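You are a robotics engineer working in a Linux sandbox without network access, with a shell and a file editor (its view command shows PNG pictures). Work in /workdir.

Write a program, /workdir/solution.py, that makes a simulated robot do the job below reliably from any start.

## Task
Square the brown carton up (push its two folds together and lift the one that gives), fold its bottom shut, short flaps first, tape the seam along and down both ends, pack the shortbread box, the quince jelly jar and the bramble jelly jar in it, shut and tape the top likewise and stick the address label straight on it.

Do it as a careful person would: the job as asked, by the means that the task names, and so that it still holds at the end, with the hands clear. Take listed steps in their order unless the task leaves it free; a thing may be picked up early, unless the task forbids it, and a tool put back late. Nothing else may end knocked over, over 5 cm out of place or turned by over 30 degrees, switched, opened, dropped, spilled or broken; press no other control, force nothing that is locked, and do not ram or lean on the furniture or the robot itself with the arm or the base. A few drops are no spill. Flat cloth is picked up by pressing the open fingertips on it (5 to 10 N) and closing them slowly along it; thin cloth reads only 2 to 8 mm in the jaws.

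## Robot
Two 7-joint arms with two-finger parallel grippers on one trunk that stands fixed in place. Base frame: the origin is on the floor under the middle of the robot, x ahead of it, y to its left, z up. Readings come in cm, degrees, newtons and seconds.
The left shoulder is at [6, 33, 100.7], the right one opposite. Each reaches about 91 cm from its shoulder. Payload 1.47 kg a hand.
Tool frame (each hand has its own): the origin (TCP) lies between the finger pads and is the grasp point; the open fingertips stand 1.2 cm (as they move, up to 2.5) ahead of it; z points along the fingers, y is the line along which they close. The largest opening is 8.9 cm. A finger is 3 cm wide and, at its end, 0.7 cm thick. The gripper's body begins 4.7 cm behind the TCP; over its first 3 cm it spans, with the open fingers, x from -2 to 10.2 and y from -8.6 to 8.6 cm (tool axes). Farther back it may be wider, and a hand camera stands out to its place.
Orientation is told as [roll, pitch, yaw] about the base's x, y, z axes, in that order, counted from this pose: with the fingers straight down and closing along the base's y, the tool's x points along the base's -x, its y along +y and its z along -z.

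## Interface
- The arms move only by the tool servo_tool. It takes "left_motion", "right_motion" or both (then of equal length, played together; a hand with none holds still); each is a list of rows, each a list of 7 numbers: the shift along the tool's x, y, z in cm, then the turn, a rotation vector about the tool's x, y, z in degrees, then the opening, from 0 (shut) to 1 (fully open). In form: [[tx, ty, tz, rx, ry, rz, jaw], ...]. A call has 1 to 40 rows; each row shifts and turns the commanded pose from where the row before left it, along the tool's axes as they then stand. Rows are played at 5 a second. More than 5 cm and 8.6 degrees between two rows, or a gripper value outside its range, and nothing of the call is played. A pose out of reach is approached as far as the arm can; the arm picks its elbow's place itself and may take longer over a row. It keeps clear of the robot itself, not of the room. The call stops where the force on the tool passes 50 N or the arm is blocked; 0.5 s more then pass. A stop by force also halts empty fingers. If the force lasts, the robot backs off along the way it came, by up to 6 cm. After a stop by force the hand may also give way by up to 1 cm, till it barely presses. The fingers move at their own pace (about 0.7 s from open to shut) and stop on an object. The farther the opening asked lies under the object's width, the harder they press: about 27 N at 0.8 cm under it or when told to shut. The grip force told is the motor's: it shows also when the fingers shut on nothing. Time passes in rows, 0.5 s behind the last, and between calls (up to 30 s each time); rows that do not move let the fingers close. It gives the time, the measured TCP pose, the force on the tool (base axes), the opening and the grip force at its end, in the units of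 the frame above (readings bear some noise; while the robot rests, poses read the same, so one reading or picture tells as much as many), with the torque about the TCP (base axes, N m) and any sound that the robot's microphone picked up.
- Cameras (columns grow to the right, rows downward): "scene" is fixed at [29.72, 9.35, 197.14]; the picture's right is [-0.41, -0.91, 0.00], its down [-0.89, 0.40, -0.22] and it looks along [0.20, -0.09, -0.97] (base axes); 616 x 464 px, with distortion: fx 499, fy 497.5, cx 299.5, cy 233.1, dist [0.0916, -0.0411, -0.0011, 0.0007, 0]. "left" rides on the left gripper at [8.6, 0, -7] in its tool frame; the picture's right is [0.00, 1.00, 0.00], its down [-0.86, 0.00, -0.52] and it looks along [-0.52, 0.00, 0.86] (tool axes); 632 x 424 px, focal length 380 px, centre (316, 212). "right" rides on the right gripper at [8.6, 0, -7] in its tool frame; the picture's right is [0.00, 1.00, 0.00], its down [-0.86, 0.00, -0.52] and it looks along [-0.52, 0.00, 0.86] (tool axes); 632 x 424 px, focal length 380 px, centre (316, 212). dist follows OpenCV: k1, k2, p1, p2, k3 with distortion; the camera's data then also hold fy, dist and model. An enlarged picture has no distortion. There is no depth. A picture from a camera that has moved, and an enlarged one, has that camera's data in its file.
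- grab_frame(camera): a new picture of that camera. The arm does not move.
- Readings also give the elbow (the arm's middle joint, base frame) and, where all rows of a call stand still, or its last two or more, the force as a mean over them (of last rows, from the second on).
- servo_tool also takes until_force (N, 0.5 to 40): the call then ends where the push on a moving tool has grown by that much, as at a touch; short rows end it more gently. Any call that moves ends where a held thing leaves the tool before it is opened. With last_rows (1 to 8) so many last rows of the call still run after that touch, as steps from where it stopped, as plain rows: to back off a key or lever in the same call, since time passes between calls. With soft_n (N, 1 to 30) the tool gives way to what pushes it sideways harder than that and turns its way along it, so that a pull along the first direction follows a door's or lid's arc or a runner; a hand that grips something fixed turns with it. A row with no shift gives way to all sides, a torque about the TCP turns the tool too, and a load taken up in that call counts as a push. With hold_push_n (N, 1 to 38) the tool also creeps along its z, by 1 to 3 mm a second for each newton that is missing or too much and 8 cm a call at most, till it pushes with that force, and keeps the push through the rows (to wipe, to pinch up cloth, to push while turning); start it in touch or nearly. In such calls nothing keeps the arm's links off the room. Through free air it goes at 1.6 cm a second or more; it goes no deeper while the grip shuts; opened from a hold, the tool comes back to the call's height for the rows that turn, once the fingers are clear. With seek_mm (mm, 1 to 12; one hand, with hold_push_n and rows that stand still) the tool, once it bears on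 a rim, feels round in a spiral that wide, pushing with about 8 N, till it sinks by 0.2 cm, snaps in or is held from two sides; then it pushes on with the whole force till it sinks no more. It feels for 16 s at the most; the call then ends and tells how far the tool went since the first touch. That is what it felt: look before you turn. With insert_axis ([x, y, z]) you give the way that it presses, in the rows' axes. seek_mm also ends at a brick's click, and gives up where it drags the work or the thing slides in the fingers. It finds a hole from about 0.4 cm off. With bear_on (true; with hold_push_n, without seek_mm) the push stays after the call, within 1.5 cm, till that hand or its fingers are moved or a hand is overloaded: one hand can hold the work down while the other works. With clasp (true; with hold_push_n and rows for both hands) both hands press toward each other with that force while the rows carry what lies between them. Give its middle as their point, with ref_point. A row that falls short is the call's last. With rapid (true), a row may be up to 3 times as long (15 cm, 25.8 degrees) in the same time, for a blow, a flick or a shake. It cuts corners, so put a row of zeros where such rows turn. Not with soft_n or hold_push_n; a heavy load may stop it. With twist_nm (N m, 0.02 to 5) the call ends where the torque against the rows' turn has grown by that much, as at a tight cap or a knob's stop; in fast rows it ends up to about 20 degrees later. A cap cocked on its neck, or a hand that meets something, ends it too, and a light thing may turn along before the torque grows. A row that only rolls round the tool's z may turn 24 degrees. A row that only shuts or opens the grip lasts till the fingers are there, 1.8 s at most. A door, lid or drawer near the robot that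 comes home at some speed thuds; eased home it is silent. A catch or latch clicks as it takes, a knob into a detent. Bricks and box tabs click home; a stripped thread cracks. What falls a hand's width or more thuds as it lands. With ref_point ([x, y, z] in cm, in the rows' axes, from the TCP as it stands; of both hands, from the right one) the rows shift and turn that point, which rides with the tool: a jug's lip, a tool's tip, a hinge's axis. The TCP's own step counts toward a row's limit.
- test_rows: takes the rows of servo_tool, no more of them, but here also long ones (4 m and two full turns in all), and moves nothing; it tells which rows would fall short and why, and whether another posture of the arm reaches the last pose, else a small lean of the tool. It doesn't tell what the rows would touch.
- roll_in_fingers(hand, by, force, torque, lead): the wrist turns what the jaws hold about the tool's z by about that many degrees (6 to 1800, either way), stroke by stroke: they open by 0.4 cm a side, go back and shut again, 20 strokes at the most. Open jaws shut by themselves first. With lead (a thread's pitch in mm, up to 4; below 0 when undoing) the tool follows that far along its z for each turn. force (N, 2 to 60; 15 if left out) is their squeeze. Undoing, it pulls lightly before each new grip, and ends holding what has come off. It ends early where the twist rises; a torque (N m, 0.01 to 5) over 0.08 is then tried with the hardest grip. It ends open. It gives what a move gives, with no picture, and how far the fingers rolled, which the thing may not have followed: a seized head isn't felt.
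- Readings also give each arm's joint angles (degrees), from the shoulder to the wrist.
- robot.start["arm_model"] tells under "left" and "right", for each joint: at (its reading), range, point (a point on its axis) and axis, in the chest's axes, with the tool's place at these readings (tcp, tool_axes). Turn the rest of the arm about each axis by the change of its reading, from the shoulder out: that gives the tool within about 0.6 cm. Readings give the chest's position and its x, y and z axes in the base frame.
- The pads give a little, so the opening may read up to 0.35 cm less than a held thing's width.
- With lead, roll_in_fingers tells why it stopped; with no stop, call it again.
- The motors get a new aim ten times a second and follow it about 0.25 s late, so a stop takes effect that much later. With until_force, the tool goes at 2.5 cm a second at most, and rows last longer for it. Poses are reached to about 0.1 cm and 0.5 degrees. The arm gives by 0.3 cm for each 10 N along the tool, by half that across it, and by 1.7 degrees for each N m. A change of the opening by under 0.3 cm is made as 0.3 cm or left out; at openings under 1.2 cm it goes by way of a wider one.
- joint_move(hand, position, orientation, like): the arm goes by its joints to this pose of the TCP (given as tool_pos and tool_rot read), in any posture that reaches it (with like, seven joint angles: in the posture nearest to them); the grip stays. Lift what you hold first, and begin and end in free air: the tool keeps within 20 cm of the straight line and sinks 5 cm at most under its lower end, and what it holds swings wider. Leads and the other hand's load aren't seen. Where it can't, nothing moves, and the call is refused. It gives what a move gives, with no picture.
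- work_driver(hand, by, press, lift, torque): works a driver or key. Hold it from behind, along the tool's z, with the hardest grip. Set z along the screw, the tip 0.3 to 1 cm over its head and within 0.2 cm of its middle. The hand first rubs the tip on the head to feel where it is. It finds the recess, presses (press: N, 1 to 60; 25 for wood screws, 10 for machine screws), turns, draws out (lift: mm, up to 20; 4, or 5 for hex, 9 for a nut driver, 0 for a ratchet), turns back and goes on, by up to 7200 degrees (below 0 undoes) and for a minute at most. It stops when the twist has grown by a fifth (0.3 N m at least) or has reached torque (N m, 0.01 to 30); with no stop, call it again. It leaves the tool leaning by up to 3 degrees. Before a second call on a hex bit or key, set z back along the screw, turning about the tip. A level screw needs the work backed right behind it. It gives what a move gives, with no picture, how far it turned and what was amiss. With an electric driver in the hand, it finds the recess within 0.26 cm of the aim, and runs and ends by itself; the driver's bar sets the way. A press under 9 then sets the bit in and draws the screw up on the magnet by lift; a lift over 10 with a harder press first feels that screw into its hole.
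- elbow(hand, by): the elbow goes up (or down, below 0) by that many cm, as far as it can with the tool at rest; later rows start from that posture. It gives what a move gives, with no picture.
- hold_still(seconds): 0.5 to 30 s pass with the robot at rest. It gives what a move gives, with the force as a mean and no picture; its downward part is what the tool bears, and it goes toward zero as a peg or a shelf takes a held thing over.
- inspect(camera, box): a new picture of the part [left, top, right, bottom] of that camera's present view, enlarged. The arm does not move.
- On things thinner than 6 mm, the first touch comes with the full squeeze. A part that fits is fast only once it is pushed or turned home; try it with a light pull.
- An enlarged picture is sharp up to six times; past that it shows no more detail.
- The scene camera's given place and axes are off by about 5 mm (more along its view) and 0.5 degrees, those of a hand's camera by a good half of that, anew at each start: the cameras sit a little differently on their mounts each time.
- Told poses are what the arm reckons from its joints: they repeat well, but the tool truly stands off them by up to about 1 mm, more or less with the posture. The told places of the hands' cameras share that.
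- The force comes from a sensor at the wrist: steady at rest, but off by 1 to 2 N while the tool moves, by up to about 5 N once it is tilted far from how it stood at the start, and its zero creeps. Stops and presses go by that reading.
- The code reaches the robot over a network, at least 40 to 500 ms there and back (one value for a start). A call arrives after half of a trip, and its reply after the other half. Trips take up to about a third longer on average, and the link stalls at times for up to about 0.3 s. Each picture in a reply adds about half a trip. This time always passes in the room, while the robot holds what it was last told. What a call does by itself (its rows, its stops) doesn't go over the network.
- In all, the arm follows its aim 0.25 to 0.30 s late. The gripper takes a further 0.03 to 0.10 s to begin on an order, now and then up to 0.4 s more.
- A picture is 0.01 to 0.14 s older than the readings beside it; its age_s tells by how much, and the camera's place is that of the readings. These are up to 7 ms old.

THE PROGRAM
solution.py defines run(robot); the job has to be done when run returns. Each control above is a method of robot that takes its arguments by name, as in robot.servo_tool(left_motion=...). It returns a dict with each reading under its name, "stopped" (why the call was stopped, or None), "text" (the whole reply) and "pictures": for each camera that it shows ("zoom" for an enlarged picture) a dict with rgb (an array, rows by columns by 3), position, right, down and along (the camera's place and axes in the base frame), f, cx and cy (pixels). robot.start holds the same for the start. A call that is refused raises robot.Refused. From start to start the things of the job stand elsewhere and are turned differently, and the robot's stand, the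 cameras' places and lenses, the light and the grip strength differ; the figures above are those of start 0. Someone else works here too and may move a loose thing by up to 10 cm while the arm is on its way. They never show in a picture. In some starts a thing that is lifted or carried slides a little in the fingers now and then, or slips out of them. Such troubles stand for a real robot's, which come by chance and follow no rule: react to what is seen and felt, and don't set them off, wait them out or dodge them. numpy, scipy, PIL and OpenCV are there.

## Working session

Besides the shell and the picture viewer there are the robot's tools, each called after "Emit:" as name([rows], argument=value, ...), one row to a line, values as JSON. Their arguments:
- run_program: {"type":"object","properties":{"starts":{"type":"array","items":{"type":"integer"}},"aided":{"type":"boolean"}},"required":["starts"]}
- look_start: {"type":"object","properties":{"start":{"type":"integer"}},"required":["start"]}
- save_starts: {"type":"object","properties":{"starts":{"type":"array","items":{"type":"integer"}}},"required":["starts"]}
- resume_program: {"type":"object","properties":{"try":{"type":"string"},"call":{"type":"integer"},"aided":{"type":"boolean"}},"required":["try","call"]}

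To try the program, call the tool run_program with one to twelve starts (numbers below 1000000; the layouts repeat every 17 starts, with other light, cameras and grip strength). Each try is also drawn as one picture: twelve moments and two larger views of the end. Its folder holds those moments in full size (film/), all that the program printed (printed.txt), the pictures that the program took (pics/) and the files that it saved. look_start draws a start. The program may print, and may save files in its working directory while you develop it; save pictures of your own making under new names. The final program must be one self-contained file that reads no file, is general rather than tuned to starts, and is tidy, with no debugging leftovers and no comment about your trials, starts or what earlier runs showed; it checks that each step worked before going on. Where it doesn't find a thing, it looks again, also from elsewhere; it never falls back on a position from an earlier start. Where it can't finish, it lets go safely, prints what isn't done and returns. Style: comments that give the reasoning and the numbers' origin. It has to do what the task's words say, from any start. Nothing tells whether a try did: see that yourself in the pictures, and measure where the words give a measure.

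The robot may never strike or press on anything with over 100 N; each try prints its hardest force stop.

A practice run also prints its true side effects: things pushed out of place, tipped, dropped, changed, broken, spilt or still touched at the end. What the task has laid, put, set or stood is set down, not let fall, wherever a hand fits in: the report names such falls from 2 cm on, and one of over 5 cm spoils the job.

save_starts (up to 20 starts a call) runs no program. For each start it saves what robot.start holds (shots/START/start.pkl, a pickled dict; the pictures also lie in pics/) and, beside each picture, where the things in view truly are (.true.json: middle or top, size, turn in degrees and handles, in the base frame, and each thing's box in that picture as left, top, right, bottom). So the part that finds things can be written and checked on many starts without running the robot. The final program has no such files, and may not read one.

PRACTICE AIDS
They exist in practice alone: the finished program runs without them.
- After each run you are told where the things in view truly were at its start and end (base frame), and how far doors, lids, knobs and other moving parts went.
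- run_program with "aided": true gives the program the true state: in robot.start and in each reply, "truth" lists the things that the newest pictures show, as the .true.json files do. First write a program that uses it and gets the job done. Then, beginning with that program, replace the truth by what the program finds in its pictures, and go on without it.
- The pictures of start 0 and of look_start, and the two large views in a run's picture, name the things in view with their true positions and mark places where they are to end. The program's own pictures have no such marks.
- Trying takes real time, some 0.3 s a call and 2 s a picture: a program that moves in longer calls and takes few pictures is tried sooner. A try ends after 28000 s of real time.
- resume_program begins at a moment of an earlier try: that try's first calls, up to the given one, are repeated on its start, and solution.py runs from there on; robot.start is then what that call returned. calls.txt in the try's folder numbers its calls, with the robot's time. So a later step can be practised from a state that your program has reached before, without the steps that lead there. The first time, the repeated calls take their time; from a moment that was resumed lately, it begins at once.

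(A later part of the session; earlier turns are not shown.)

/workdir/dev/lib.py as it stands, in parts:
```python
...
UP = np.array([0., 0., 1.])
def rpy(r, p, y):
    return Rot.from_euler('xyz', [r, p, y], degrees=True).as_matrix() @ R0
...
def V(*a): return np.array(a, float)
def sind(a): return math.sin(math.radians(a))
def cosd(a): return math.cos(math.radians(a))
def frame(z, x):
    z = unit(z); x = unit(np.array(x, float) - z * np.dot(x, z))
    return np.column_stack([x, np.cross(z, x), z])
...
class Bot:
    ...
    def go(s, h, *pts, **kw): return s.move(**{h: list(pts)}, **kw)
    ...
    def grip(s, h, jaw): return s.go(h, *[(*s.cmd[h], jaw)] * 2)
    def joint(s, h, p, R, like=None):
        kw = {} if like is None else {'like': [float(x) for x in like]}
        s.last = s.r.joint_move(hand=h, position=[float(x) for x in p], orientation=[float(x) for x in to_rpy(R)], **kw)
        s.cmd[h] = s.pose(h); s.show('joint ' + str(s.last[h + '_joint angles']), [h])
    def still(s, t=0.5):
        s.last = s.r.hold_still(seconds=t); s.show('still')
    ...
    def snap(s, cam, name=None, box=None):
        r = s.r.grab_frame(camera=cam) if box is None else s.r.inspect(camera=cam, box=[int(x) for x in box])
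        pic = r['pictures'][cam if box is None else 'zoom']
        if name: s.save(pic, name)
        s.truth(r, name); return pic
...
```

Emit:
resume_program(try="009_start0", call=3, aided=true)

```text
start 0: the program ran to its end; ended at 108 s after 72 calls; force stops 0; side effects: none; picture: runs/013_start0/film.png
truly, at the start (base frame, cm): brown carton middle [69.4, 10.8, 74.2], turned -93.0 degrees; shortbread box middle [64.6, 41.2, 76.2], turned -163.0 degrees; brown carton inside top [65.5, 11.0, 80.3], turned -93.0 degrees; quince jelly jar middle [55.6, 31.9, 77.0], turned -65.0 degrees; bramble jelly jar middle [71.6, 27.9, 77.0], turned -4.0 degrees; address label middle [62.9, -43.2, 81.5], turned -75.0 degrees; brown carton back bottom flap middle [61.3, -0.9, 75.0], turned to 0.0 degrees (shut 90.0, open 0.0); brown carton back wall middle [68.9, -1.2, 75.0], turned to 178.0 degrees (shut 90.0, open 0.0); brown carton front bottom flap middle [61.8, 11.1, 74.2], turned to 0.0 degrees (shut 90.0, open 0.0); brown carton left bottom flap middle [62.4, 15.6, 74.8], turned to 0.0 degrees (shut 90.0, open 0.0); red tape gun middle [71.9, -23.8, 76.9], turned 5.0 degrees; brown carton back top flap middle [76.5, -1.5, 75.0], turned to 0.0 degrees (shut 90.0, open 0.0)
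truly, at the end (base frame, cm): brown carton middle [69.3, 11.0, 74.2], turned -93.0 degrees; shortbread box middle [64.6, 41.2, 76.2], turned -163.0 degrees; brown carton inside top [65.4, 11.2, 80.3], turned -93.0 degrees; quince jelly jar middle [55.6, 31.9, 77.0], turned -65.0 degrees; bramble jelly jar middle [71.5, 28.1, 77.0], turned -2.0 degrees; address label middle [62.9, -43.2, 81.5], turned -75.0 degrees; brown carton left wall middle [69.5, 15.5, 74.8], turned to 2.0 degrees (shut 90.0, open 0.0); brown carton right wall middle [68.6, -5.5, 74.4], turned to 2.0 degrees (shut 90.0, open 0.0); red tape gun middle [71.9, -23.8, 76.9], turned 5.0 degrees; brown carton left top flap middle [76.8, 15.2, 74.8], turned to 0.0 degrees (shut 90.0, open 0.0); brown carton left bottom flap middle [62.3, 15.8, 74.8], turned to 0.0 degrees (shut 90.0, open 0.0); brown carton right top flap middle [75.8, -5.8, 74.4], turned to -0.0 degrees (shut 90.0, open 0.0); brown carton right bottom flap middle [61.3, -5.2, 74.4], turned to 0.0 degrees (shut 90.0, open 0.0); brown carton back wall middle [68.8, -1.0, 75.0], turned to 178.0 degrees (shut 90.0, open 0.0); brown carton front top flap middle [77.0, 10.6, 74.2], turned to 0.0 degrees (shut 90.0, open 0.0); brown carton back top flap middle [76.4, -1.3, 75.0], turned to 0.0 degrees (shut 90.0, open 0.0)
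truly, parts that move: brown carton back bottom flap turns from 90 (shut) to 0 (open) degrees: 0 at the start, 0 to 0 on the way, 0 at the end; brown carton back wall turns from 90 (shut) to 0 (open) degrees: 178 at the start, 168 to 178 on the way, 178 at the end; brown carton front bottom flap turns from 90 (shut) to 0 (open) degrees: 0 at the start, 0 to 0.1 on the way, 0.1 at the end; brown carton left bottom flap turns from 90 (shut) to 0 (open) degrees: 0 at the start, 0 to 0 on the way, 0 at the end; brown carton back top flap turns from 90 (shut) to 0 (open) degrees: 0 at the start, 0 to 0 on the way, 0 at the end; brown carton left wall turns from 90 (shut) to 0 (open) degrees: 2 at the start, 2 to 12 on the way, 2 at the end; brown carton left top flap turns from 90 (shut) to 0 (open) degrees: 0 at the start, 0 to 0 on the way, 0 at the end; brown carton front top flap turns from 90 (shut) to 0 (open) degrees: 0 at the start, 0 to 0 on the way, 0 at the end
6 0.27 10 0.87 18 [ 0.  17.7  3. ] [ -2.7 -18.2   4.7] (np.float64(0.24), -4.4) (np.float64(0.9), -8.7)     -> [11.6, 168.4]
6 0.27 10 0.75 18 [-0.6 18.   3.7] [ -2.2 -18.4   3.4] (np.float64(0.28), -4.5) (np.float64(0.75), -8.7)     -> [11.8, 168.2]
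6 0.27 10 1.0 18 [-0.8 18.   3.4] [ -1.6 -17.8   2.9] (np.float64(0.27), -4.5) (np.float64(1.04), -8.8)     -> [12.0, 168.0]
6 0.38 10 0.87 18 [ 0.8 17.4  1.3] [ -1.8 -16.9   3. ] (np.float64(0.29), -4.4) (np.float64(0.85), -8.8)     -> [11.9, 168.1]
4 0.18 10 0.87 18 [ 0.  17.2  3.4] [ -2.7 -17.7   4.6] (np.float64(0.15), -2.6) (np.float64(0.91), -8.8)     -> [11.7, 168.3]
0 0.1 10 0.87 18 [ 0.2 17.8  1.8] [ -1.9 -17.6   4.1] (np.float64(-0.02), 1.3) (np.float64(0.94), -8.8)     -> [11.4, 168.6]
6 0.27 10 0.87 12 [-0.1 11.6  3.6] [ -1.5 -11.9   2.2] (np.float64(0.24), -5.1) (np.float64(0.91), -9.2)     -> [8.8, 171.2]
0 0.1 10 0.87 12 [-0.2 12.   1.3] [ -1.2 -11.2   2.2] (np.float64(-0.04), 1.0) (np.float64(0.89), -9.2)     -> [2.0, 178.0]
2 0.1 2 0.2 18 [-1.3 17.6  6. ] [ -2.1 -16.8   2.6] (np.float64(0.04), -0.6) (np.float64(0.23), -0.4)     -> [2.0, 178.0]
0 0.1 2 0.2 18 [-0.3 17.6  3.4] [ -2.4 -17.8   3.1] (np.float64(-0.03), 1.4) (np.float64(0.24), -0.3)     -> [2.0, 178.0]
6 0.27 10 0.87 28 [-1.1 28.5  5.7] [ -3.7 -28.3   5.8] (np.float64(0.28), -3.9) (np.float64(0.98), -7.9)     -> [12.0, 168.0]
6 0.27 10 0.6 28 [-0.9 28.2  6.5] [ -3.7 -28.2   5.9] (np.float64(0.23), -3.8) (np.float64(0.64), -7.9)     -> [12.0, 168.0]
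```

```bash
cd /workdir; echo ------; cat dev/lib.py; echo ------; cat dev/e8.py; echo -----; cat dev/e9.py; ls; ls runs
```

```text
------
import math, time, json
import numpy as np
import cv2
from scipy.spatial.transform import Rotation as Rot
from PIL import Image

R0 = np.diag([-1.0, 1.0, -1.0])
UP = np.array([0., 0., 1.])
def rpy(r, p, y):
    return Rot.from_euler('xyz', [r, p, y], degrees=True).as_matrix() @ R0
def to_rpy(R):
    return Rot.from_matrix(R @ R0).as_euler('xyz', degrees=True)
def unit(a):
    a = np.array(a, float); return a / np.linalg.norm(a)
def rot(axis, deg):
    return cv2.Rodrigues(unit(axis) * math.radians(deg))[0]
def V(*a): return np.array(a, float)
def sind(a): return math.sin(math.radians(a))
def cosd(a): return math.cos(math.radians(a))
def frame(z, x):
    z = unit(z); x = unit(np.array(x, float) - z * np.dot(x, z))
    return np.column_stack([x, np.cross(z, x), z])
def tip_len(jaw):
    half = jaw * 4.44
    return -3.04 + math.sqrt(5.5 ** 2 - (half - 0.9) ** 2) + (0.07 if jaw < .2 else 0.05)
def tcp(tip, R, jaw):
    return np.array(tip, float) - R[:, 2] * tip_len(jaw)

class Bot:
    def __init__(s, robot):
        s.r = robot; s.last = robot.start; s.cmd = {}; s.verbose = True; s.T = {}
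        s.jaw = {h: min(1, robot.start[h + '_grip_width'] / 8.88) for h in ('left', 'right')}
        for h in s.jaw:
            s.cmd[h] = s.pose(h)
            if robot.start[h + '_grasp_force'] > 5: s.jaw[h] = 0
    def pose(s, h):
        return np.array(s.last[h + '_tool_pos'], float), rpy(*s.last[h + '_tool_rot'])
    def force(s, h): return np.array(s.last[h + '_ft_force'])
    def show(s, tag='', hands=('left', 'right')):
        r = s.last
        print(f"[{r['t']}] {tag}", *[f"{h[0].upper()} {r[h+'_tool_pos']} {r[h+'_tool_rot']} F{r[h+'_ft_force']} T{r[h+'_torque']} w{r[h+'_grip_width']}" for h in hands],
              *[l[:150] for l in r['text'].split('\n') if not l.startswith(('left_', 'right_', 'chest', 't:', 'left joints', 'right joints'))])
    def move(s, left=None, right=None, step=4.0, turn=8.0, tag='', **kw):
        paths = {h: p for h, p in (('left', left), ('right', right)) if p is not None}
        rows = {h: [] for h in paths}; trail = {h: [] for h in paths}
        cur = {h: s.cmd[h] for h in paths}; jaw = dict(s.jaw)
        for k in range(max(len(p) for p in paths.values())):
            seg = {}; n = 1
            for h, path in paths.items():
                w = path[min(k, len(path) - 1)]; p, R = cur[h]
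                rv = Rot.from_matrix(R.T @ w[1]).as_rotvec()
                if len(w) > 2 and w[2] is not None: jaw[h] = w[2]
                seg[h] = (np.array(w[0], float) - p, rv)
                n = max(n, math.ceil(max(np.linalg.norm(seg[h][0]) / step, math.degrees(np.linalg.norm(rv)) / turn) - 1e-6))
            for h, (d, rv) in seg.items():
                p, R = cur[h]; dR = cv2.Rodrigues(rv / n)[0]
                for i in range(n):
                    rows[h].append([float(x) for x in (*(R.T @ d / n), *np.degrees(rv / n), jaw[h])])
                    p, R = p + d / n, R @ dR; trail[h].append((p, R, jaw[h]))
                cur[h] = (p, R)
        N = len(next(iter(rows.values())))
        for i in range(0, N, 40):
            s.last = s.r.servo_tool(**{h + '_motion': rows[h][i:i + 40] for h in rows}, **kw)
            bad = s.last['stopped'] or 'out of reach' in s.last['text'] or any(k in kw for k in ('hold_push_n', 'soft_n'))
            for h in rows:
                p, R, j = trail[h][min(N, i + 40) - 1]
                s.cmd[h] = s.pose(h) if bad else (p, R); s.jaw[h] = j
            if s.verbose or bad: s.show(tag, list(rows))
            if bad: return False
        return True
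    def go(s, h, *pts, **kw): return s.move(**{h: list(pts)}, **kw)
    def shift(s, h, d, jaw=None, **kw): return s.go(h, (s.cmd[h][0] + V(*d), s.cmd[h][1], jaw), **kw)
    def grip(s, h, jaw): return s.go(h, *[(*s.cmd[h], jaw)] * 2)
    def joint(s, h, p, R, like=None):
        kw = {} if like is None else {'like': [float(x) for x in like]}
        s.last = s.r.joint_move(hand=h, position=[float(x) for x in p], orientation=[float(x) for x in to_rpy(R)], **kw)
        s.cmd[h] = s.pose(h); s.show('joint ' + str(s.last[h + '_joint angles']), [h])
    def still(s, t=0.5):
        s.last = s.r.hold_still(seconds=t); s.show('still')
    def save(s, pic, name):
        Image.fromarray(pic['rgb']).save(name + '.png')
        json.dump({k: (v.tolist() if hasattr(v, 'tolist') else v) for k, v in pic.items() if k != 'rgb'}, open(name + '.json', 'w'))
    def snap(s, cam, name=None, box=None):
        r = s.r.grab_frame(camera=cam) if box is None else s.r.inspect(camera=cam, box=[int(x) for x in box])
        pic = r['pictures'][cam if box is None else 'zoom']
        if name: s.save(pic, name)
        s.truth(r, name); return pic
    def truth(s, r, tag=''):
        if not r.get('truth'): return
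        new = {t['name'].replace('brown carton ', ''): t for t in r['truth']}; s.T.update(new)
        c = new.get('brown carton')
        print('   TRUTH', tag, (c['centre'], c['yaw'], c['tilt'], c['size']) if c else None,
              {''.join(w[0] for w in k.split()): t['now'] for k, t in sorted(new.items()) if 'now' in t})

def cam_pose(eye, target, up=(0, 0, 1)):
    a = unit(V(*target) - V(*eye)); r = unit(np.cross(a, up)); d = np.cross(a, r)
    Ct = np.column_stack([[0, 1, 0], [-0.8555, 0, -0.5178], [-0.5178, 0, 0.8555]])
    R = Rot.from_matrix(np.column_stack([r, d, a]) @ Ct.T).as_matrix()
    return V(*eye) - R @ V(8.6, 0, -7), R
------
def square(b, c, yaw, goal):
    j = 0.5
    def axes(yaw): return V(cosd(yaw), sind(yaw), 0)
    def hand(c, e, side, a, z, tilt):
        o = e * side; R = frame(-UP * cosd(tilt) - o * sind(tilt), o)
        return (tcp(c + e * a + UP * z + R[:, 0] * 1.5, R, j), R, j)
    e = axes(yaw)
    b.move(left=[hand(c, e, -1, -11.3, z, 0) for z in (12, 2, .15)], right=[hand(c, e, 1, 23.3, z, 0) for z in (12, 2, .15)])
    pre = 0
    for k in range(8):
        pre += .6
        b.move(left=[hand(c, e, -1, -10.5 + pre, .15, 0)] * 2, right=[hand(c, e, 1, 22.5 - pre, .15, 0)] * 2, step=.5)
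        F = (b.force('right') - b.force('left')) @ e / 2
        if F > 21: break
    give = pre / F
    Ls, Rs = [], []
    for th, F, k, tl in [(6, 24, 0, 0), (10, 22, 0, 0), (15, 18, 0, 0), (22, 14, 0, 0), (30, 11, 0, 0), (40, 10, .2, 0), (50, 9, .5, 0), (60, 9, .8, 5), (70, 9, 1, 10), (80, 9, 1, 10), (90, 9, 1, 10), (100, 9, 1, 10)]:
        cc = c + (goal - c) * k; e = axes(yaw + (-90 - yaw) * k)
        Ls.append(hand(cc, e, -1, -10.5 + F * give, .2 + 3 * sind(tl), tl))
        Rs.append(hand(cc, e, 1, 10.5 + 12 * cosd(th) - F * give, 12 * sind(th) - min(1.5, max(0, th - 25) * .04), tl))
    b.move(left=Ls[:5], right=Rs[:5], step=.5); b.snap('scene', 'sq30')
    b.move(left=Ls[5:9], right=Rs[5:9], step=1); b.snap('scene', 'sq70')
    b.move(left=Ls[9:], right=Rs[9:], step=1); b.snap('scene', 'sq100')
    b.move(left=[hand(goal, e, -1, -11, .7, 10), hand(goal, e, -1, -12.5, 1, 10)], right=[hand(goal, e, 1, 14.5, 10.5, 10), hand(goal, e, 1, 22, 9, 5)], step=1.5)
    b.move(left=[hand(goal, e, -1, -13, 20, 0)], right=[hand(goal, e, 1, 23, 20, 0)]); b.snap('scene', 'sqend')

def run(robot):
    b = Bot(robot)
    b.joint('right', V(45, -25, 100), rpy(0, 0, 180), [0, 0, 0, 105, 0, 75, 0])
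    b.joint('left', V(45, 30, 100), rpy(0, 0, 180), [0, 0, 0, 105, 0, 75, 0])
    square(b, V(69.4, 10.8, 74.0), -92.5, V(65, 5, 74))
-----
def run(robot):
    b = Bot(robot); b.verbose = False
    j = .5; c = V(69.5, 11.0, 74.0); e = V(cosd(-92.3), sind(-92.3), 0)
    def hand(side, a, z, tilt):
        o = e * side; R = frame(-UP * cosd(tilt) - o * sind(tilt), o)
        return (tcp(c + e * a + UP * z + R[:, 0] * 1.5, R, j), R, j)
    def corner(h):
        p, R = b.pose(h); q = p + R @ V(-1.5, 0, 2.39); return round(q[2] - 74, 2), b.last[h + '_tool_rot'][1]
    for tl, hl, tr, hr, F in [(6, .27, 10, .87, 18), (6, .27, 10, .75, 18), (6, .27, 10, 1.0, 18), (6, .38, 10, .87, 18), (4, .18, 10, .87, 18), (0, .1, 10, .87, 18), (6, .27, 10, .87, 12), (0, .1, 10, .87, 12), (2, .1, 2, .2, 18), (0, .1, 2, .2, 18), (6, .27, 10, .87, 28), (6, .27, 10, .6, 28)]:
        pre = F * .103
        b.move(left=[hand(-1, -11.2, hl + .1, tl)], right=[hand(1, 23.2, hr, tr)])
        b.move(left=[hand(-1, -10.9, hl, tl)], right=[hand(1, 22.9, hr, tr)])
        b.move(left=[hand(-1, -10.5 + pre, hl, tl)], right=[hand(1, 22.5 - pre, hr, tr)], step=.6)
        print(tl, hl, tr, hr, F, b.force('left'), b.force('right'), corner('left'), corner('right'), end=' ')
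        b.move(left=[hand(-1, -10.5 + pre, hl, tl)], right=[hand(1, 22.4 - pre, 2.2 + hr, tr)], step=.4)
        print('    ->', [t['now'] for t in b.r.grab_frame(camera='scene')['truth'] if t['name'].endswith('wall')])
        b.move(left=[hand(-1, -10.5 + pre, hl, tl), hand(-1, -11.2, hl, tl)], right=[hand(1, 22.5 - pre, hr, tr), hand(1, 23.2, hr, tr)], step=.6)
dev
pics
runs
shots
solution.py
start0
tmp
002_start0
003_start0
004_start0
005_start0
006_start0
007_start0
008_start0
009_start0
010_start0
011_start0
012_start0
013_start0
```

View /workdir/start0/pics/000_scene.png

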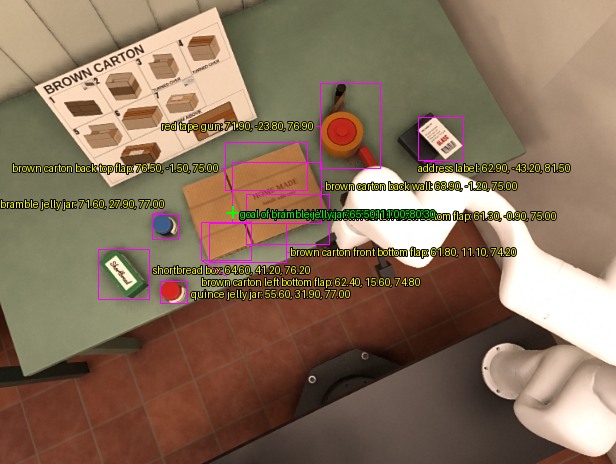

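```bash
cd /workdir; ls shots/0 shots/0/pics; python3 -c "
import json,glob
for f in glob.glob('shots/0/pics/*scene*.true.json'):
    d=json.load(open(f))
    for t in (d if isinstance(d,list) else d['things']): print(t)
"; ls tmp | head -80; ls runs/00*/ | head -120; cat dev/kin.py
```

```text
shots/0:
pics
start.pkl

shots/0/pics:
000_left.json
000_left.png
000_left.true.json
000_right.json
000_right.png
000_right.true.json
000_scene.json
000_scene.png
000_scene.true.json
{'name': 'brown carton', 'centre': [69.4, 10.8, 74.2], 'size': [21.0, 9.1, 0.4], 'yaw': -93.0, 'tilt': 0, 'foot_top_z': [74.0, 74.3]}
{'name': 'shortbread box', 'centre': [64.6, 41.2, 76.2], 'size': [11.0, 5.0, 4.5], 'yaw': -163.0, 'tilt': 0, 'foot_top_z': [74.0, 78.5], 'box': [98, 249, 149, 299]}
{'name': 'brown carton inside', 'top': [65.5, 11.0, 80.3], 'size': [19.8, 10.8], 'yaw': -93.0}
{'name': 'quince jelly jar', 'centre': [55.6, 31.9, 77.0], 'size': [5.2, 5.2, 6.0], 'yaw': -65.0, 'tilt': 0, 'foot_top_z': [74.0, 80.0], 'box': [160, 281, 187, 303]}
{'name': 'bramble jelly jar', 'centre': [71.6, 27.9, 77.0], 'size': [5.2, 5.2, 6.0], 'yaw': -4.0, 'tilt': 0, 'foot_top_z': [74.0, 80.0], 'box': [152, 214, 178, 239]}
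{'name': 'address label', 'centre': [62.9, -43.2, 81.5], 'size': [5.6, 10.0, 0.0], 'yaw': -75.0, 'tilt': 0, 'foot_top_z': [81.4, 81.6], 'box': [418, 117, 463, 160]}
{'name': 'brown carton back bottom flap', 'centre': [61.3, -0.9, 75.0], 'handles': [[58.9, -4.2, 75.0]], 'moves': 'turns', 'axis': [-0.04, -1.0, 0.0], 'pivot': [64.3, -1.0, 75.0], 'now': 0.0, 'shut_open': [90.0, 0.0], 'box': [246, 194, 329, 244]}
{'name': 'brown carton back wall', 'centre': [68.9, -1.2, 75.0], 'moves': 'turns', 'axis': [-1.0, 0.04, 0.0], 'pivot': [68.4, -11.7, 74.8], 'now': 178.0, 'shut_open': [90.0, 0.0], 'box': [232, 162, 321, 223]}
{'name': 'brown carton front bottom flap', 'centre': [61.8, 11.1, 74.2], 'handles': [[59.7, 14.6, 74.2]], 'moves': 'turns', 'axis': [0.04, 1.0, 0.0], 'pivot': [64.9, 11.0, 74.2], 'now': 0.0, 'shut_open': [90.0, 0.0], 'box': [209, 223, 286, 262]}
{'name': 'brown carton left bottom flap', 'centre': [62.4, 15.6, 74.8], 'handles': [[60.1, 13.8, 74.8]], 'moves': 'turns', 'axis': [-0.04, -1.0, 0.03], 'pivot': [65.4, 15.5, 74.8], 'now': 0.0, 'shut_open': [90.0, 0.0], 'box': [201, 222, 251, 260]}
{'name': 'red tape gun', 'centre': [71.9, -23.8, 76.9], 'size': [30.7, 12.5, 5.8], 'yaw': 5.0, 'tilt': 0, 'foot_top_z': [74.0, 79.8], 'handles': [[62.7, -26.3, 76.9]], 'box': [320, 83, 380, 168]}
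{'name': 'brown carton back top flap', 'centre': [76.5, -1.5, 75.0], 'handles': [[78.7, -1.6, 75.0]], 'moves': 'turns', 'axis': [0.04, 1.0, 0.0], 'pivot': [73.4, -1.4, 75.0], 'now': 0.0, 'shut_open': [90.0, 0.0], 'box': [225, 142, 307, 190]}
card.png
m.png
m0.png
m1.png
m2.png
runs/002_start0/:
c0.json
c0.png
c1.json
c1.png
calls.txt
card.json
card.png
card1.json
card1.png
film
film.png
g0.json
g0.png
g1.json
g1.png
g2.json
g2.png
g3.json
g3.png
gun.json
gun.png
l0.json
l0.png
l1.json
l1.png
pics
printed.txt
sc1.json
sc1.png
solution.py

runs/003_start0/:
c0.json
c0.png
calls.txt
card.json
card.png
film
film.png
g0.json
g0.png
g1.json
g1.png
g1z.json
g1z.png
g2.json
g2.png
g3.json
g3.png
g3z.json
g3z.png
l0.json
l0.png
l1.json
l1.png
pics
printed.txt
solution.py

runs/004_start0/:
a0.json
a0.png
a1.json
a1.png
a2.json
a2.png
a3.json
a3.png
calls.txt
film
film.png
pics
printed.txt
solution.py

runs/005_start0/:
a0.json
a0.png
a1.json
a1.png
a2.json
a2.png
a3.json
a3.png
calls.txt
film
film.png
pics
printed.txt
solution.py

runs/006_start0/:
calls.txt
film
film.png
pics
printed.txt
s0.json
s0.png
s10.json
s10.png
s15.json
s15.png
s20.json
s20.png
s30.json
s30.png
s40.json
s40.png
s50.json
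s50.png
s6.json
s6.png
s60.json
s60.png
solution.py

runs/007_start0/:
calls.txt
class Arm:
    """forward and inverse kinematics from robot.start['arm_model']"""
    def __init__(s, m, chest):
        s.q0 = np.radians(m['at']); s.lim = np.radians(m['range'])
        s.pt = np.array(m['point']) + chest; s.ax = np.array(m['axis']); s.ax /= np.linalg.norm(s.ax, axis=1)[:, None]
        s.tcp = np.array(m['tcp']) + chest; s.R = Rot.from_matrix(np.array(m['tool_axes']).T).as_matrix()
    def fk(s, q):
        R = np.eye(3); t = np.zeros(3); P = []; A = []
        for i in range(7):
            P.append(R @ s.pt[i] + t); A.append(R @ s.ax[i])
            Ri = cv2.Rodrigues(s.ax[i] * (q[i] - s.q0[i]))[0]
            t = R @ (s.pt[i] - Ri @ s.pt[i]) + t; R = R @ Ri
        return R @ s.tcp + t, R @ s.R, np.array(P), np.array(A)
    def ik(s, p, R, q, n=60, rest=None):
        q = np.array(q, float)
        for it in range(n):
            pp, RR, P, A = s.fk(q)
            e = np.r_[(p - pp) / 30, cv2.Rodrigues(R @ RR.T)[0].ravel()]
            if np.linalg.norm(e) < 1e-3: return q, True
            J = np.vstack([np.cross(A, pp - P).T / 30, A.T])
            dq = J.T @ np.linalg.solve(J @ J.T + 1e-3 * np.eye(6), e)
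            m = np.abs(dq).max()
            q = np.clip(q + dq * min(1, 0.3 / m), s.lim[:, 0] + .05, s.lim[:, 1] - .05)
        return q, False
```

View /workdir/tmp/card.png

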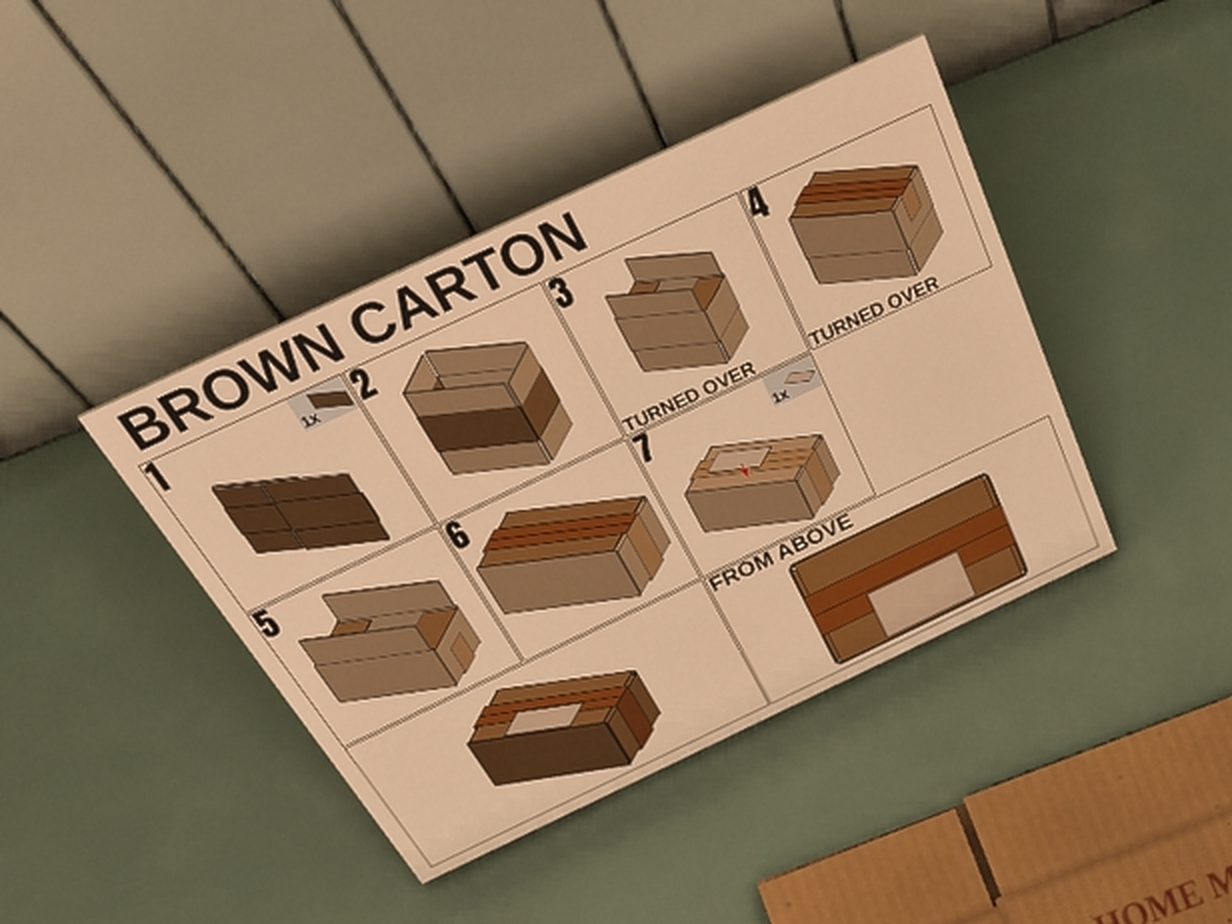

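```bash
cd /workdir; cat runs/009_start0/printed.txt | cut -c1-330 | tail -40; cat runs/009_start0/calls.txt | cut -c1-200; nproc; free -g
```

```text
[4.0] joint [5.3, -14.9, 5.6, 126.8, 1.7, 68.1, 9.9] R [44.97, -25.0, 100.04] [-0.1, -0.1, -179.8] F[0.1, 0.5, 0.1] T[-0.07, 0.01, 0.0] w8.88
[7.2] joint [7.3, -16.3, -2.6, 128.3, -0.8, 68.0, 4.8] L [44.96, 30.01, 99.99] [0.0, 0.0, 179.7] F[0.2, -0.1, 0.3] T[0.02, 0.03, 0.0] w8.88
[11.2]  L [70.04, 23.73, 76.55] [0.0, -0.2, -92.1] F[0.3, 0.4, 0.3] T[-0.05, 0.04, 0.0] w4.44 R [68.37, -14.08, 76.47] [-0.2, -0.1, 87.3] F[0.4, 0.3, -0.2] T[-0.06, 0.05, 0.0] w4.48
[12.7]  L [70.02, 22.79, 76.54] [0.0, 0.2, -92.1] F[0.3, 5.0, 0.5] T[0.15, 0.02, -0.14] w4.44 R [68.53, -13.15, 76.52] [-0.2, 0.3, 87.3] F[-0.4, -5.0, 1.3] T[-0.08, 0.07, 0.13] w4.48
[13.9]  L [70.07, 22.77, 76.55] [-0.1, 0.7, -92.1] F[0.1, 10.7, 1.0] T[0.26, 0.0, -0.26] w4.44 R [68.65, -13.12, 76.52] [-0.2, 0.8, 87.3] F[-1.1, -11.0, 2.3] T[-0.18, 0.08, 0.29] w4.48
[15.2]  L [70.08, 22.77, 76.56] [-0.1, 1.2, -91.9] F[0.5, 16.6, 1.5] T[0.36, 0.04, -0.33] w4.44 R [68.78, -13.08, 76.51] [0.0, 1.3, 87.3] F[-1.9, -17.0, 3.0] T[-0.29, 0.09, 0.46] w4.48
[16.5]  L [70.12, 22.78, 76.6] [-0.1, 1.7, -91.8] F[-0.2, 22.9, 2.6] T[0.45, 0.0, -0.49] w4.44 R [68.91, -13.05, 76.52] [0.1, 1.8, 87.3] F[-2.7, -23.2, 4.8] T[-0.37, 0.15, 0.61] w4.52
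[20.0]  L [70.04, 23.31, 76.53] [-0.1, 1.1, -91.9] F[0.9, 15.8, 0.0] T[0.3, -0.01, -0.29] w4.44 R [68.8, -12.07, 82.06] [0.1, 1.4, 87.3] F[-0.8, -16.8, 2.3] T[-0.34, 0.09, 0.45] w4.48
   TRUTH sq30 ([69.6, 11.5, 75.9], -92.0, 10, [21.0, 9.1, 0.4]) {'bbf': 0.0, 'btf': 0.0, 'bw': 178.0, 'fbf': 0.0, 'ftf': 0.0, 'lbf': 0.0, 'ltf': 0.0, 'lw': 2.0}
[23.1]  L [65.6, 20.05, 76.52] [0.2, -6.8, -86.8] F[5.2, 30.3, -9.9] T[0.45, 0.39, 0.77] w4.52 R [65.83, -13.02, 86.53] [-0.4, -9.1, 89.4] F[-2.3, -26.3, 11.8] T[0.53, 0.22, 0.29] w5.04
   TRUTH sq70 ([66.4, 8.4, 79.1], -86.0, 27, [21.0, 9.1, 0.4]) {'bbf': -0.1, 'btf': 0.0, 'bw': 178.0, 'fbf': 0.0, 'ftf': 0.0, 'lbf': 0.0, 'ltf': 0.0, 'lw': 2.0}
[25.9]  L [65.61, 19.01, 76.62] [-0.3, -12.1, -87.5] F[4.1, 26.2, -3.4] T[-1.78, 0.33, 0.22] w4.44 R [65.71, -6.66, 86.58] [-0.2, -10.4, 90.1] F[-4.6, -28.0, 6.9] T[0.82, 0.07, 0.89] w4.8
   TRUTH sq100 ([66.3, 6.5, 77.1], -87.0, 13, [21.0, 9.1, 0.4]) {'bbf': -0.4, 'btf': -0.0, 'bw': 110.9, 'fbf': 0.2, 'ftf': 0.0, 'lbf': 0.0, 'ltf': 0.0, 'lw': 69.1, 'rbf': 6.4, 'rtf': -0.0}
[27.7]  L [65.18, 17.83, 76.61] [-0.4, -10.8, -88.7] F[0.5, 1.3, -0.3] T[0.06, 0.06, 0.04] w4.44 R [65.21, -8.33, 86.54] [-0.1, -10.1, 90.0] F[-0.3, -1.7, 1.0] T[0.07, 0.01, 0.05] w4.52 stopped in row 3 (right hand): the held thing left the tool; the commanded pose is now the measured one
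[29.5]  L [64.98, 19.52, 96.35] [0.2, -0.1, -90.0] F[0.4, 0.0, -0.2] T[0.0, 0.05, 0.0] w4.44 R [64.98, -19.36, 96.41] [-0.2, 0.1, 89.8] F[0.2, 0.0, 0.0] T[-0.01, 0.03, 0.0] w4.4
   TRUTH sqend ([66.7, 9.8, 74.2], -90.0, 0, [21.0, 9.1, 0.4]) {'bbf': -0.3, 'btf': 0.0, 'bw': 152.8, 'fbf': 0.2, 'ftf': 0.2, 'lbf': 0.0, 'ltf': 0.0, 'lw': 27.2, 'rbf': 1.1}
1 4.0 s joint_move
2 7.2 s joint_move
3 11.2 s servo_tool
4 12.7 s servo_tool
5 13.9 s servo_tool
6 15.2 s servo_tool
7 16.5 s servo_tool
8 20.0 s servo_tool
9 20.1 s grab_frame
10 23.1 s servo_tool
11 23.1 s grab_frame
12 25.9 s servo_tool
13 25.9 s grab_frame
14 27.7 s servo_tool
15 29.5 s servo_tool
16 29.6 s grab_frame
2
               total        used        free      shared  buff/cache   available
Mem:               3           0           3           0           0           3
Swap:              0           0           0
```

```bash
cd /workdir; python3 dev/mont.py 2 1 runs/003_start0/g0.png runs/003_start0/g1.png runs/003_start0/g2.png runs/003_start0/g3.png; cat dev/mont.py
```

```text
import sys
from PIL import Image, ImageDraw
def mont(files, out, cols=2, scale=1.0):
    ims=[Image.open(f).convert('RGB') for f in files]
    ims=[i.resize((int(i.width*scale),int(i.height*scale)),Image.LANCZOS) for i in ims]
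    w=max(i.width for i in ims); h=max(i.height for i in ims)
    W=Image.new('RGB',(w*cols,h*((len(ims)+cols-1)//cols)))
    for k,(i,f) in enumerate(zip(ims,files)):
        ImageDraw.Draw(i).text((3,3),f.split('/')[-1],fill=(255,255,0))
        W.paste(i,((k%cols)*w,(k//cols)*h))
    W.save(out)
if __name__=='__main__':
    mont(sys.argv[3:], '/workdir/tmp/m.png', int(sys.argv[1]), float(sys.argv[2]))
```

View /workdir/tmp/m.png

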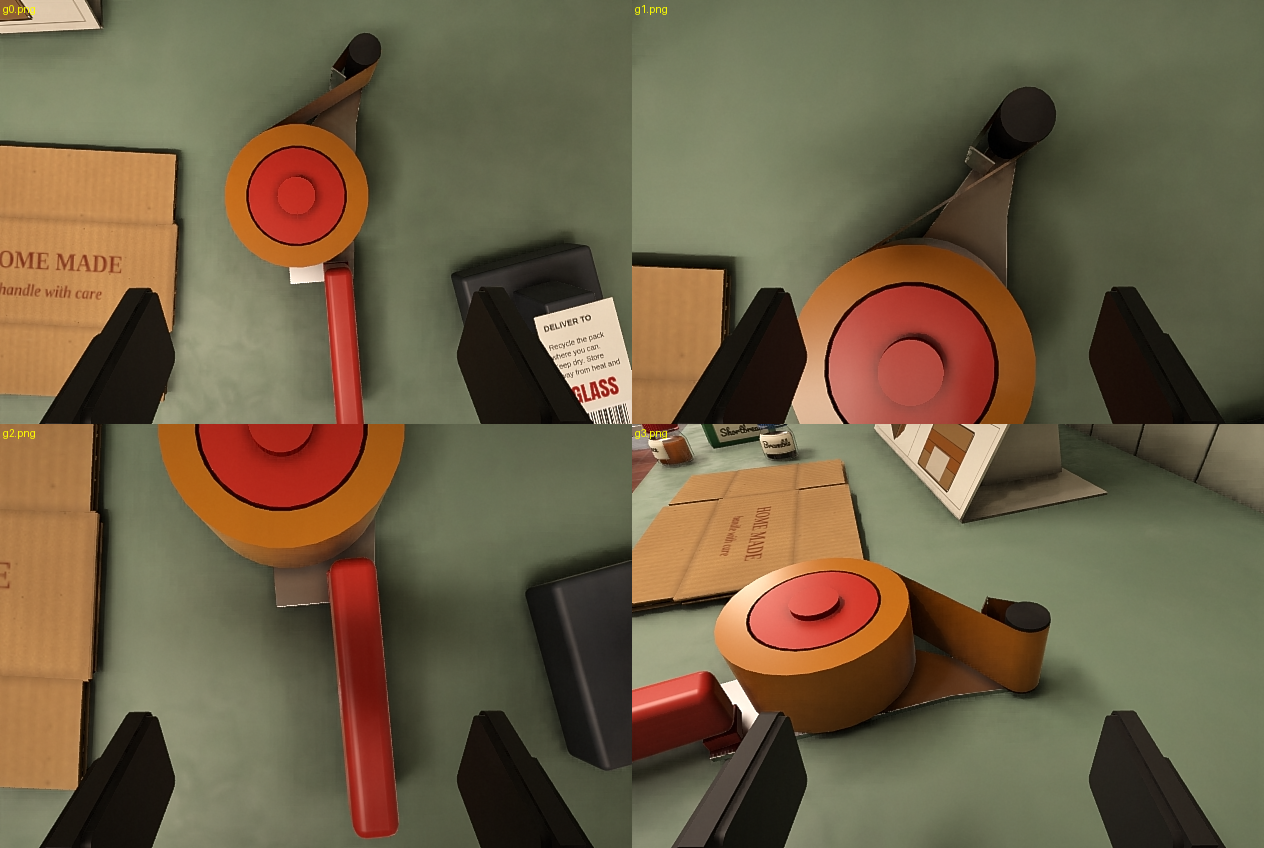

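View /workdir/runs/003_start0/g1z.png

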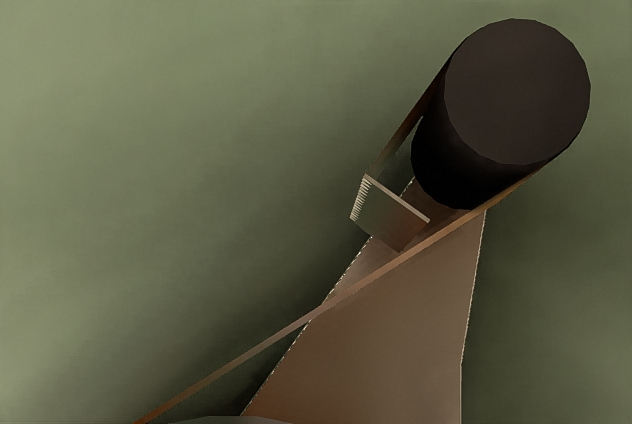

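```bash
cd /workdir; python3 -c "
import pickle
s=pickle.load(open('shots/0/start.pkl','rb'))
for h in ('left','right'): print(h, s['arm_model'][h]['range'])
"
cat > dev/e10.py <<'EOF'
ROLLER = V(23.3, -3.17, 0)
GRIP = V(4.3, 0, 0.2)
def gun_hand(roller, u, w):
    """TCP pose that puts the roller's middle at `roller`, with the gun's axes u and w"""
    G = np.column_stack([u, np.cross(w, u), w])
    return roller + G @ (GRIP - ROLLER), frame(-G[:, 2], -G[:, 0])
def work(roller, travel, a):
    """a: the handle leans so that the downward normal stands a degrees from u toward v"""
    u = -UP * cosd(a) + travel * sind(a); w = np.cross(UP, travel)
    return gun_hand(roller, u, w)
def run(robot):
    b = Bot(robot)
    b.joint('left', V(45, 30, 100), rpy(0, 0, 180), [0, 0, 0, 105, 0, 75, 0])
    u = V(cosd(5), sind(5), 0); v = np.cross(UP, u)
    ro = V(62.7, -26.3, 76.9) + u * ROLLER[0] + v * ROLLER[1]
    p, R = gun_hand(ro, u, UP)
    b.go('right', (p + UP * 12, R, .6), (p, R, .6))
    b.grip('right', 0)
    b.snap('right', 'grip0')
    b.go('right', (p + UP * 3, R), step=1); b.still()
    b.snap('right', 'grip1')
    b.go('right', (p + UP * 25, R), step=2); b.still()
    t = V(0, 1, 0)
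    b.joint('right', *work(V(65, -8, 92), t, 0), [20, 0, 0, 90, 0, -20, 0]); b.still()
    b.snap('right', 'grip2'); b.snap('scene', 'grip3')
    print(b.T.get('red tape gun'))
EOF
cd dev; cat lib.py e10.py > ../solution.py
```

```text
left [[-175.0, 175.0], [-116.0, 118.0], [-175.0, 175.0], [-3.0, 181.0], [-175.0, 175.0], [-95.0, 178.0], [-175.0, 175.0]]
right [[-175.0, 175.0], [-116.0, 118.0], [-175.0, 175.0], [-3.0, 181.0], [-175.0, 175.0], [-95.0, 178.0], [-175.0, 175.0]]
```

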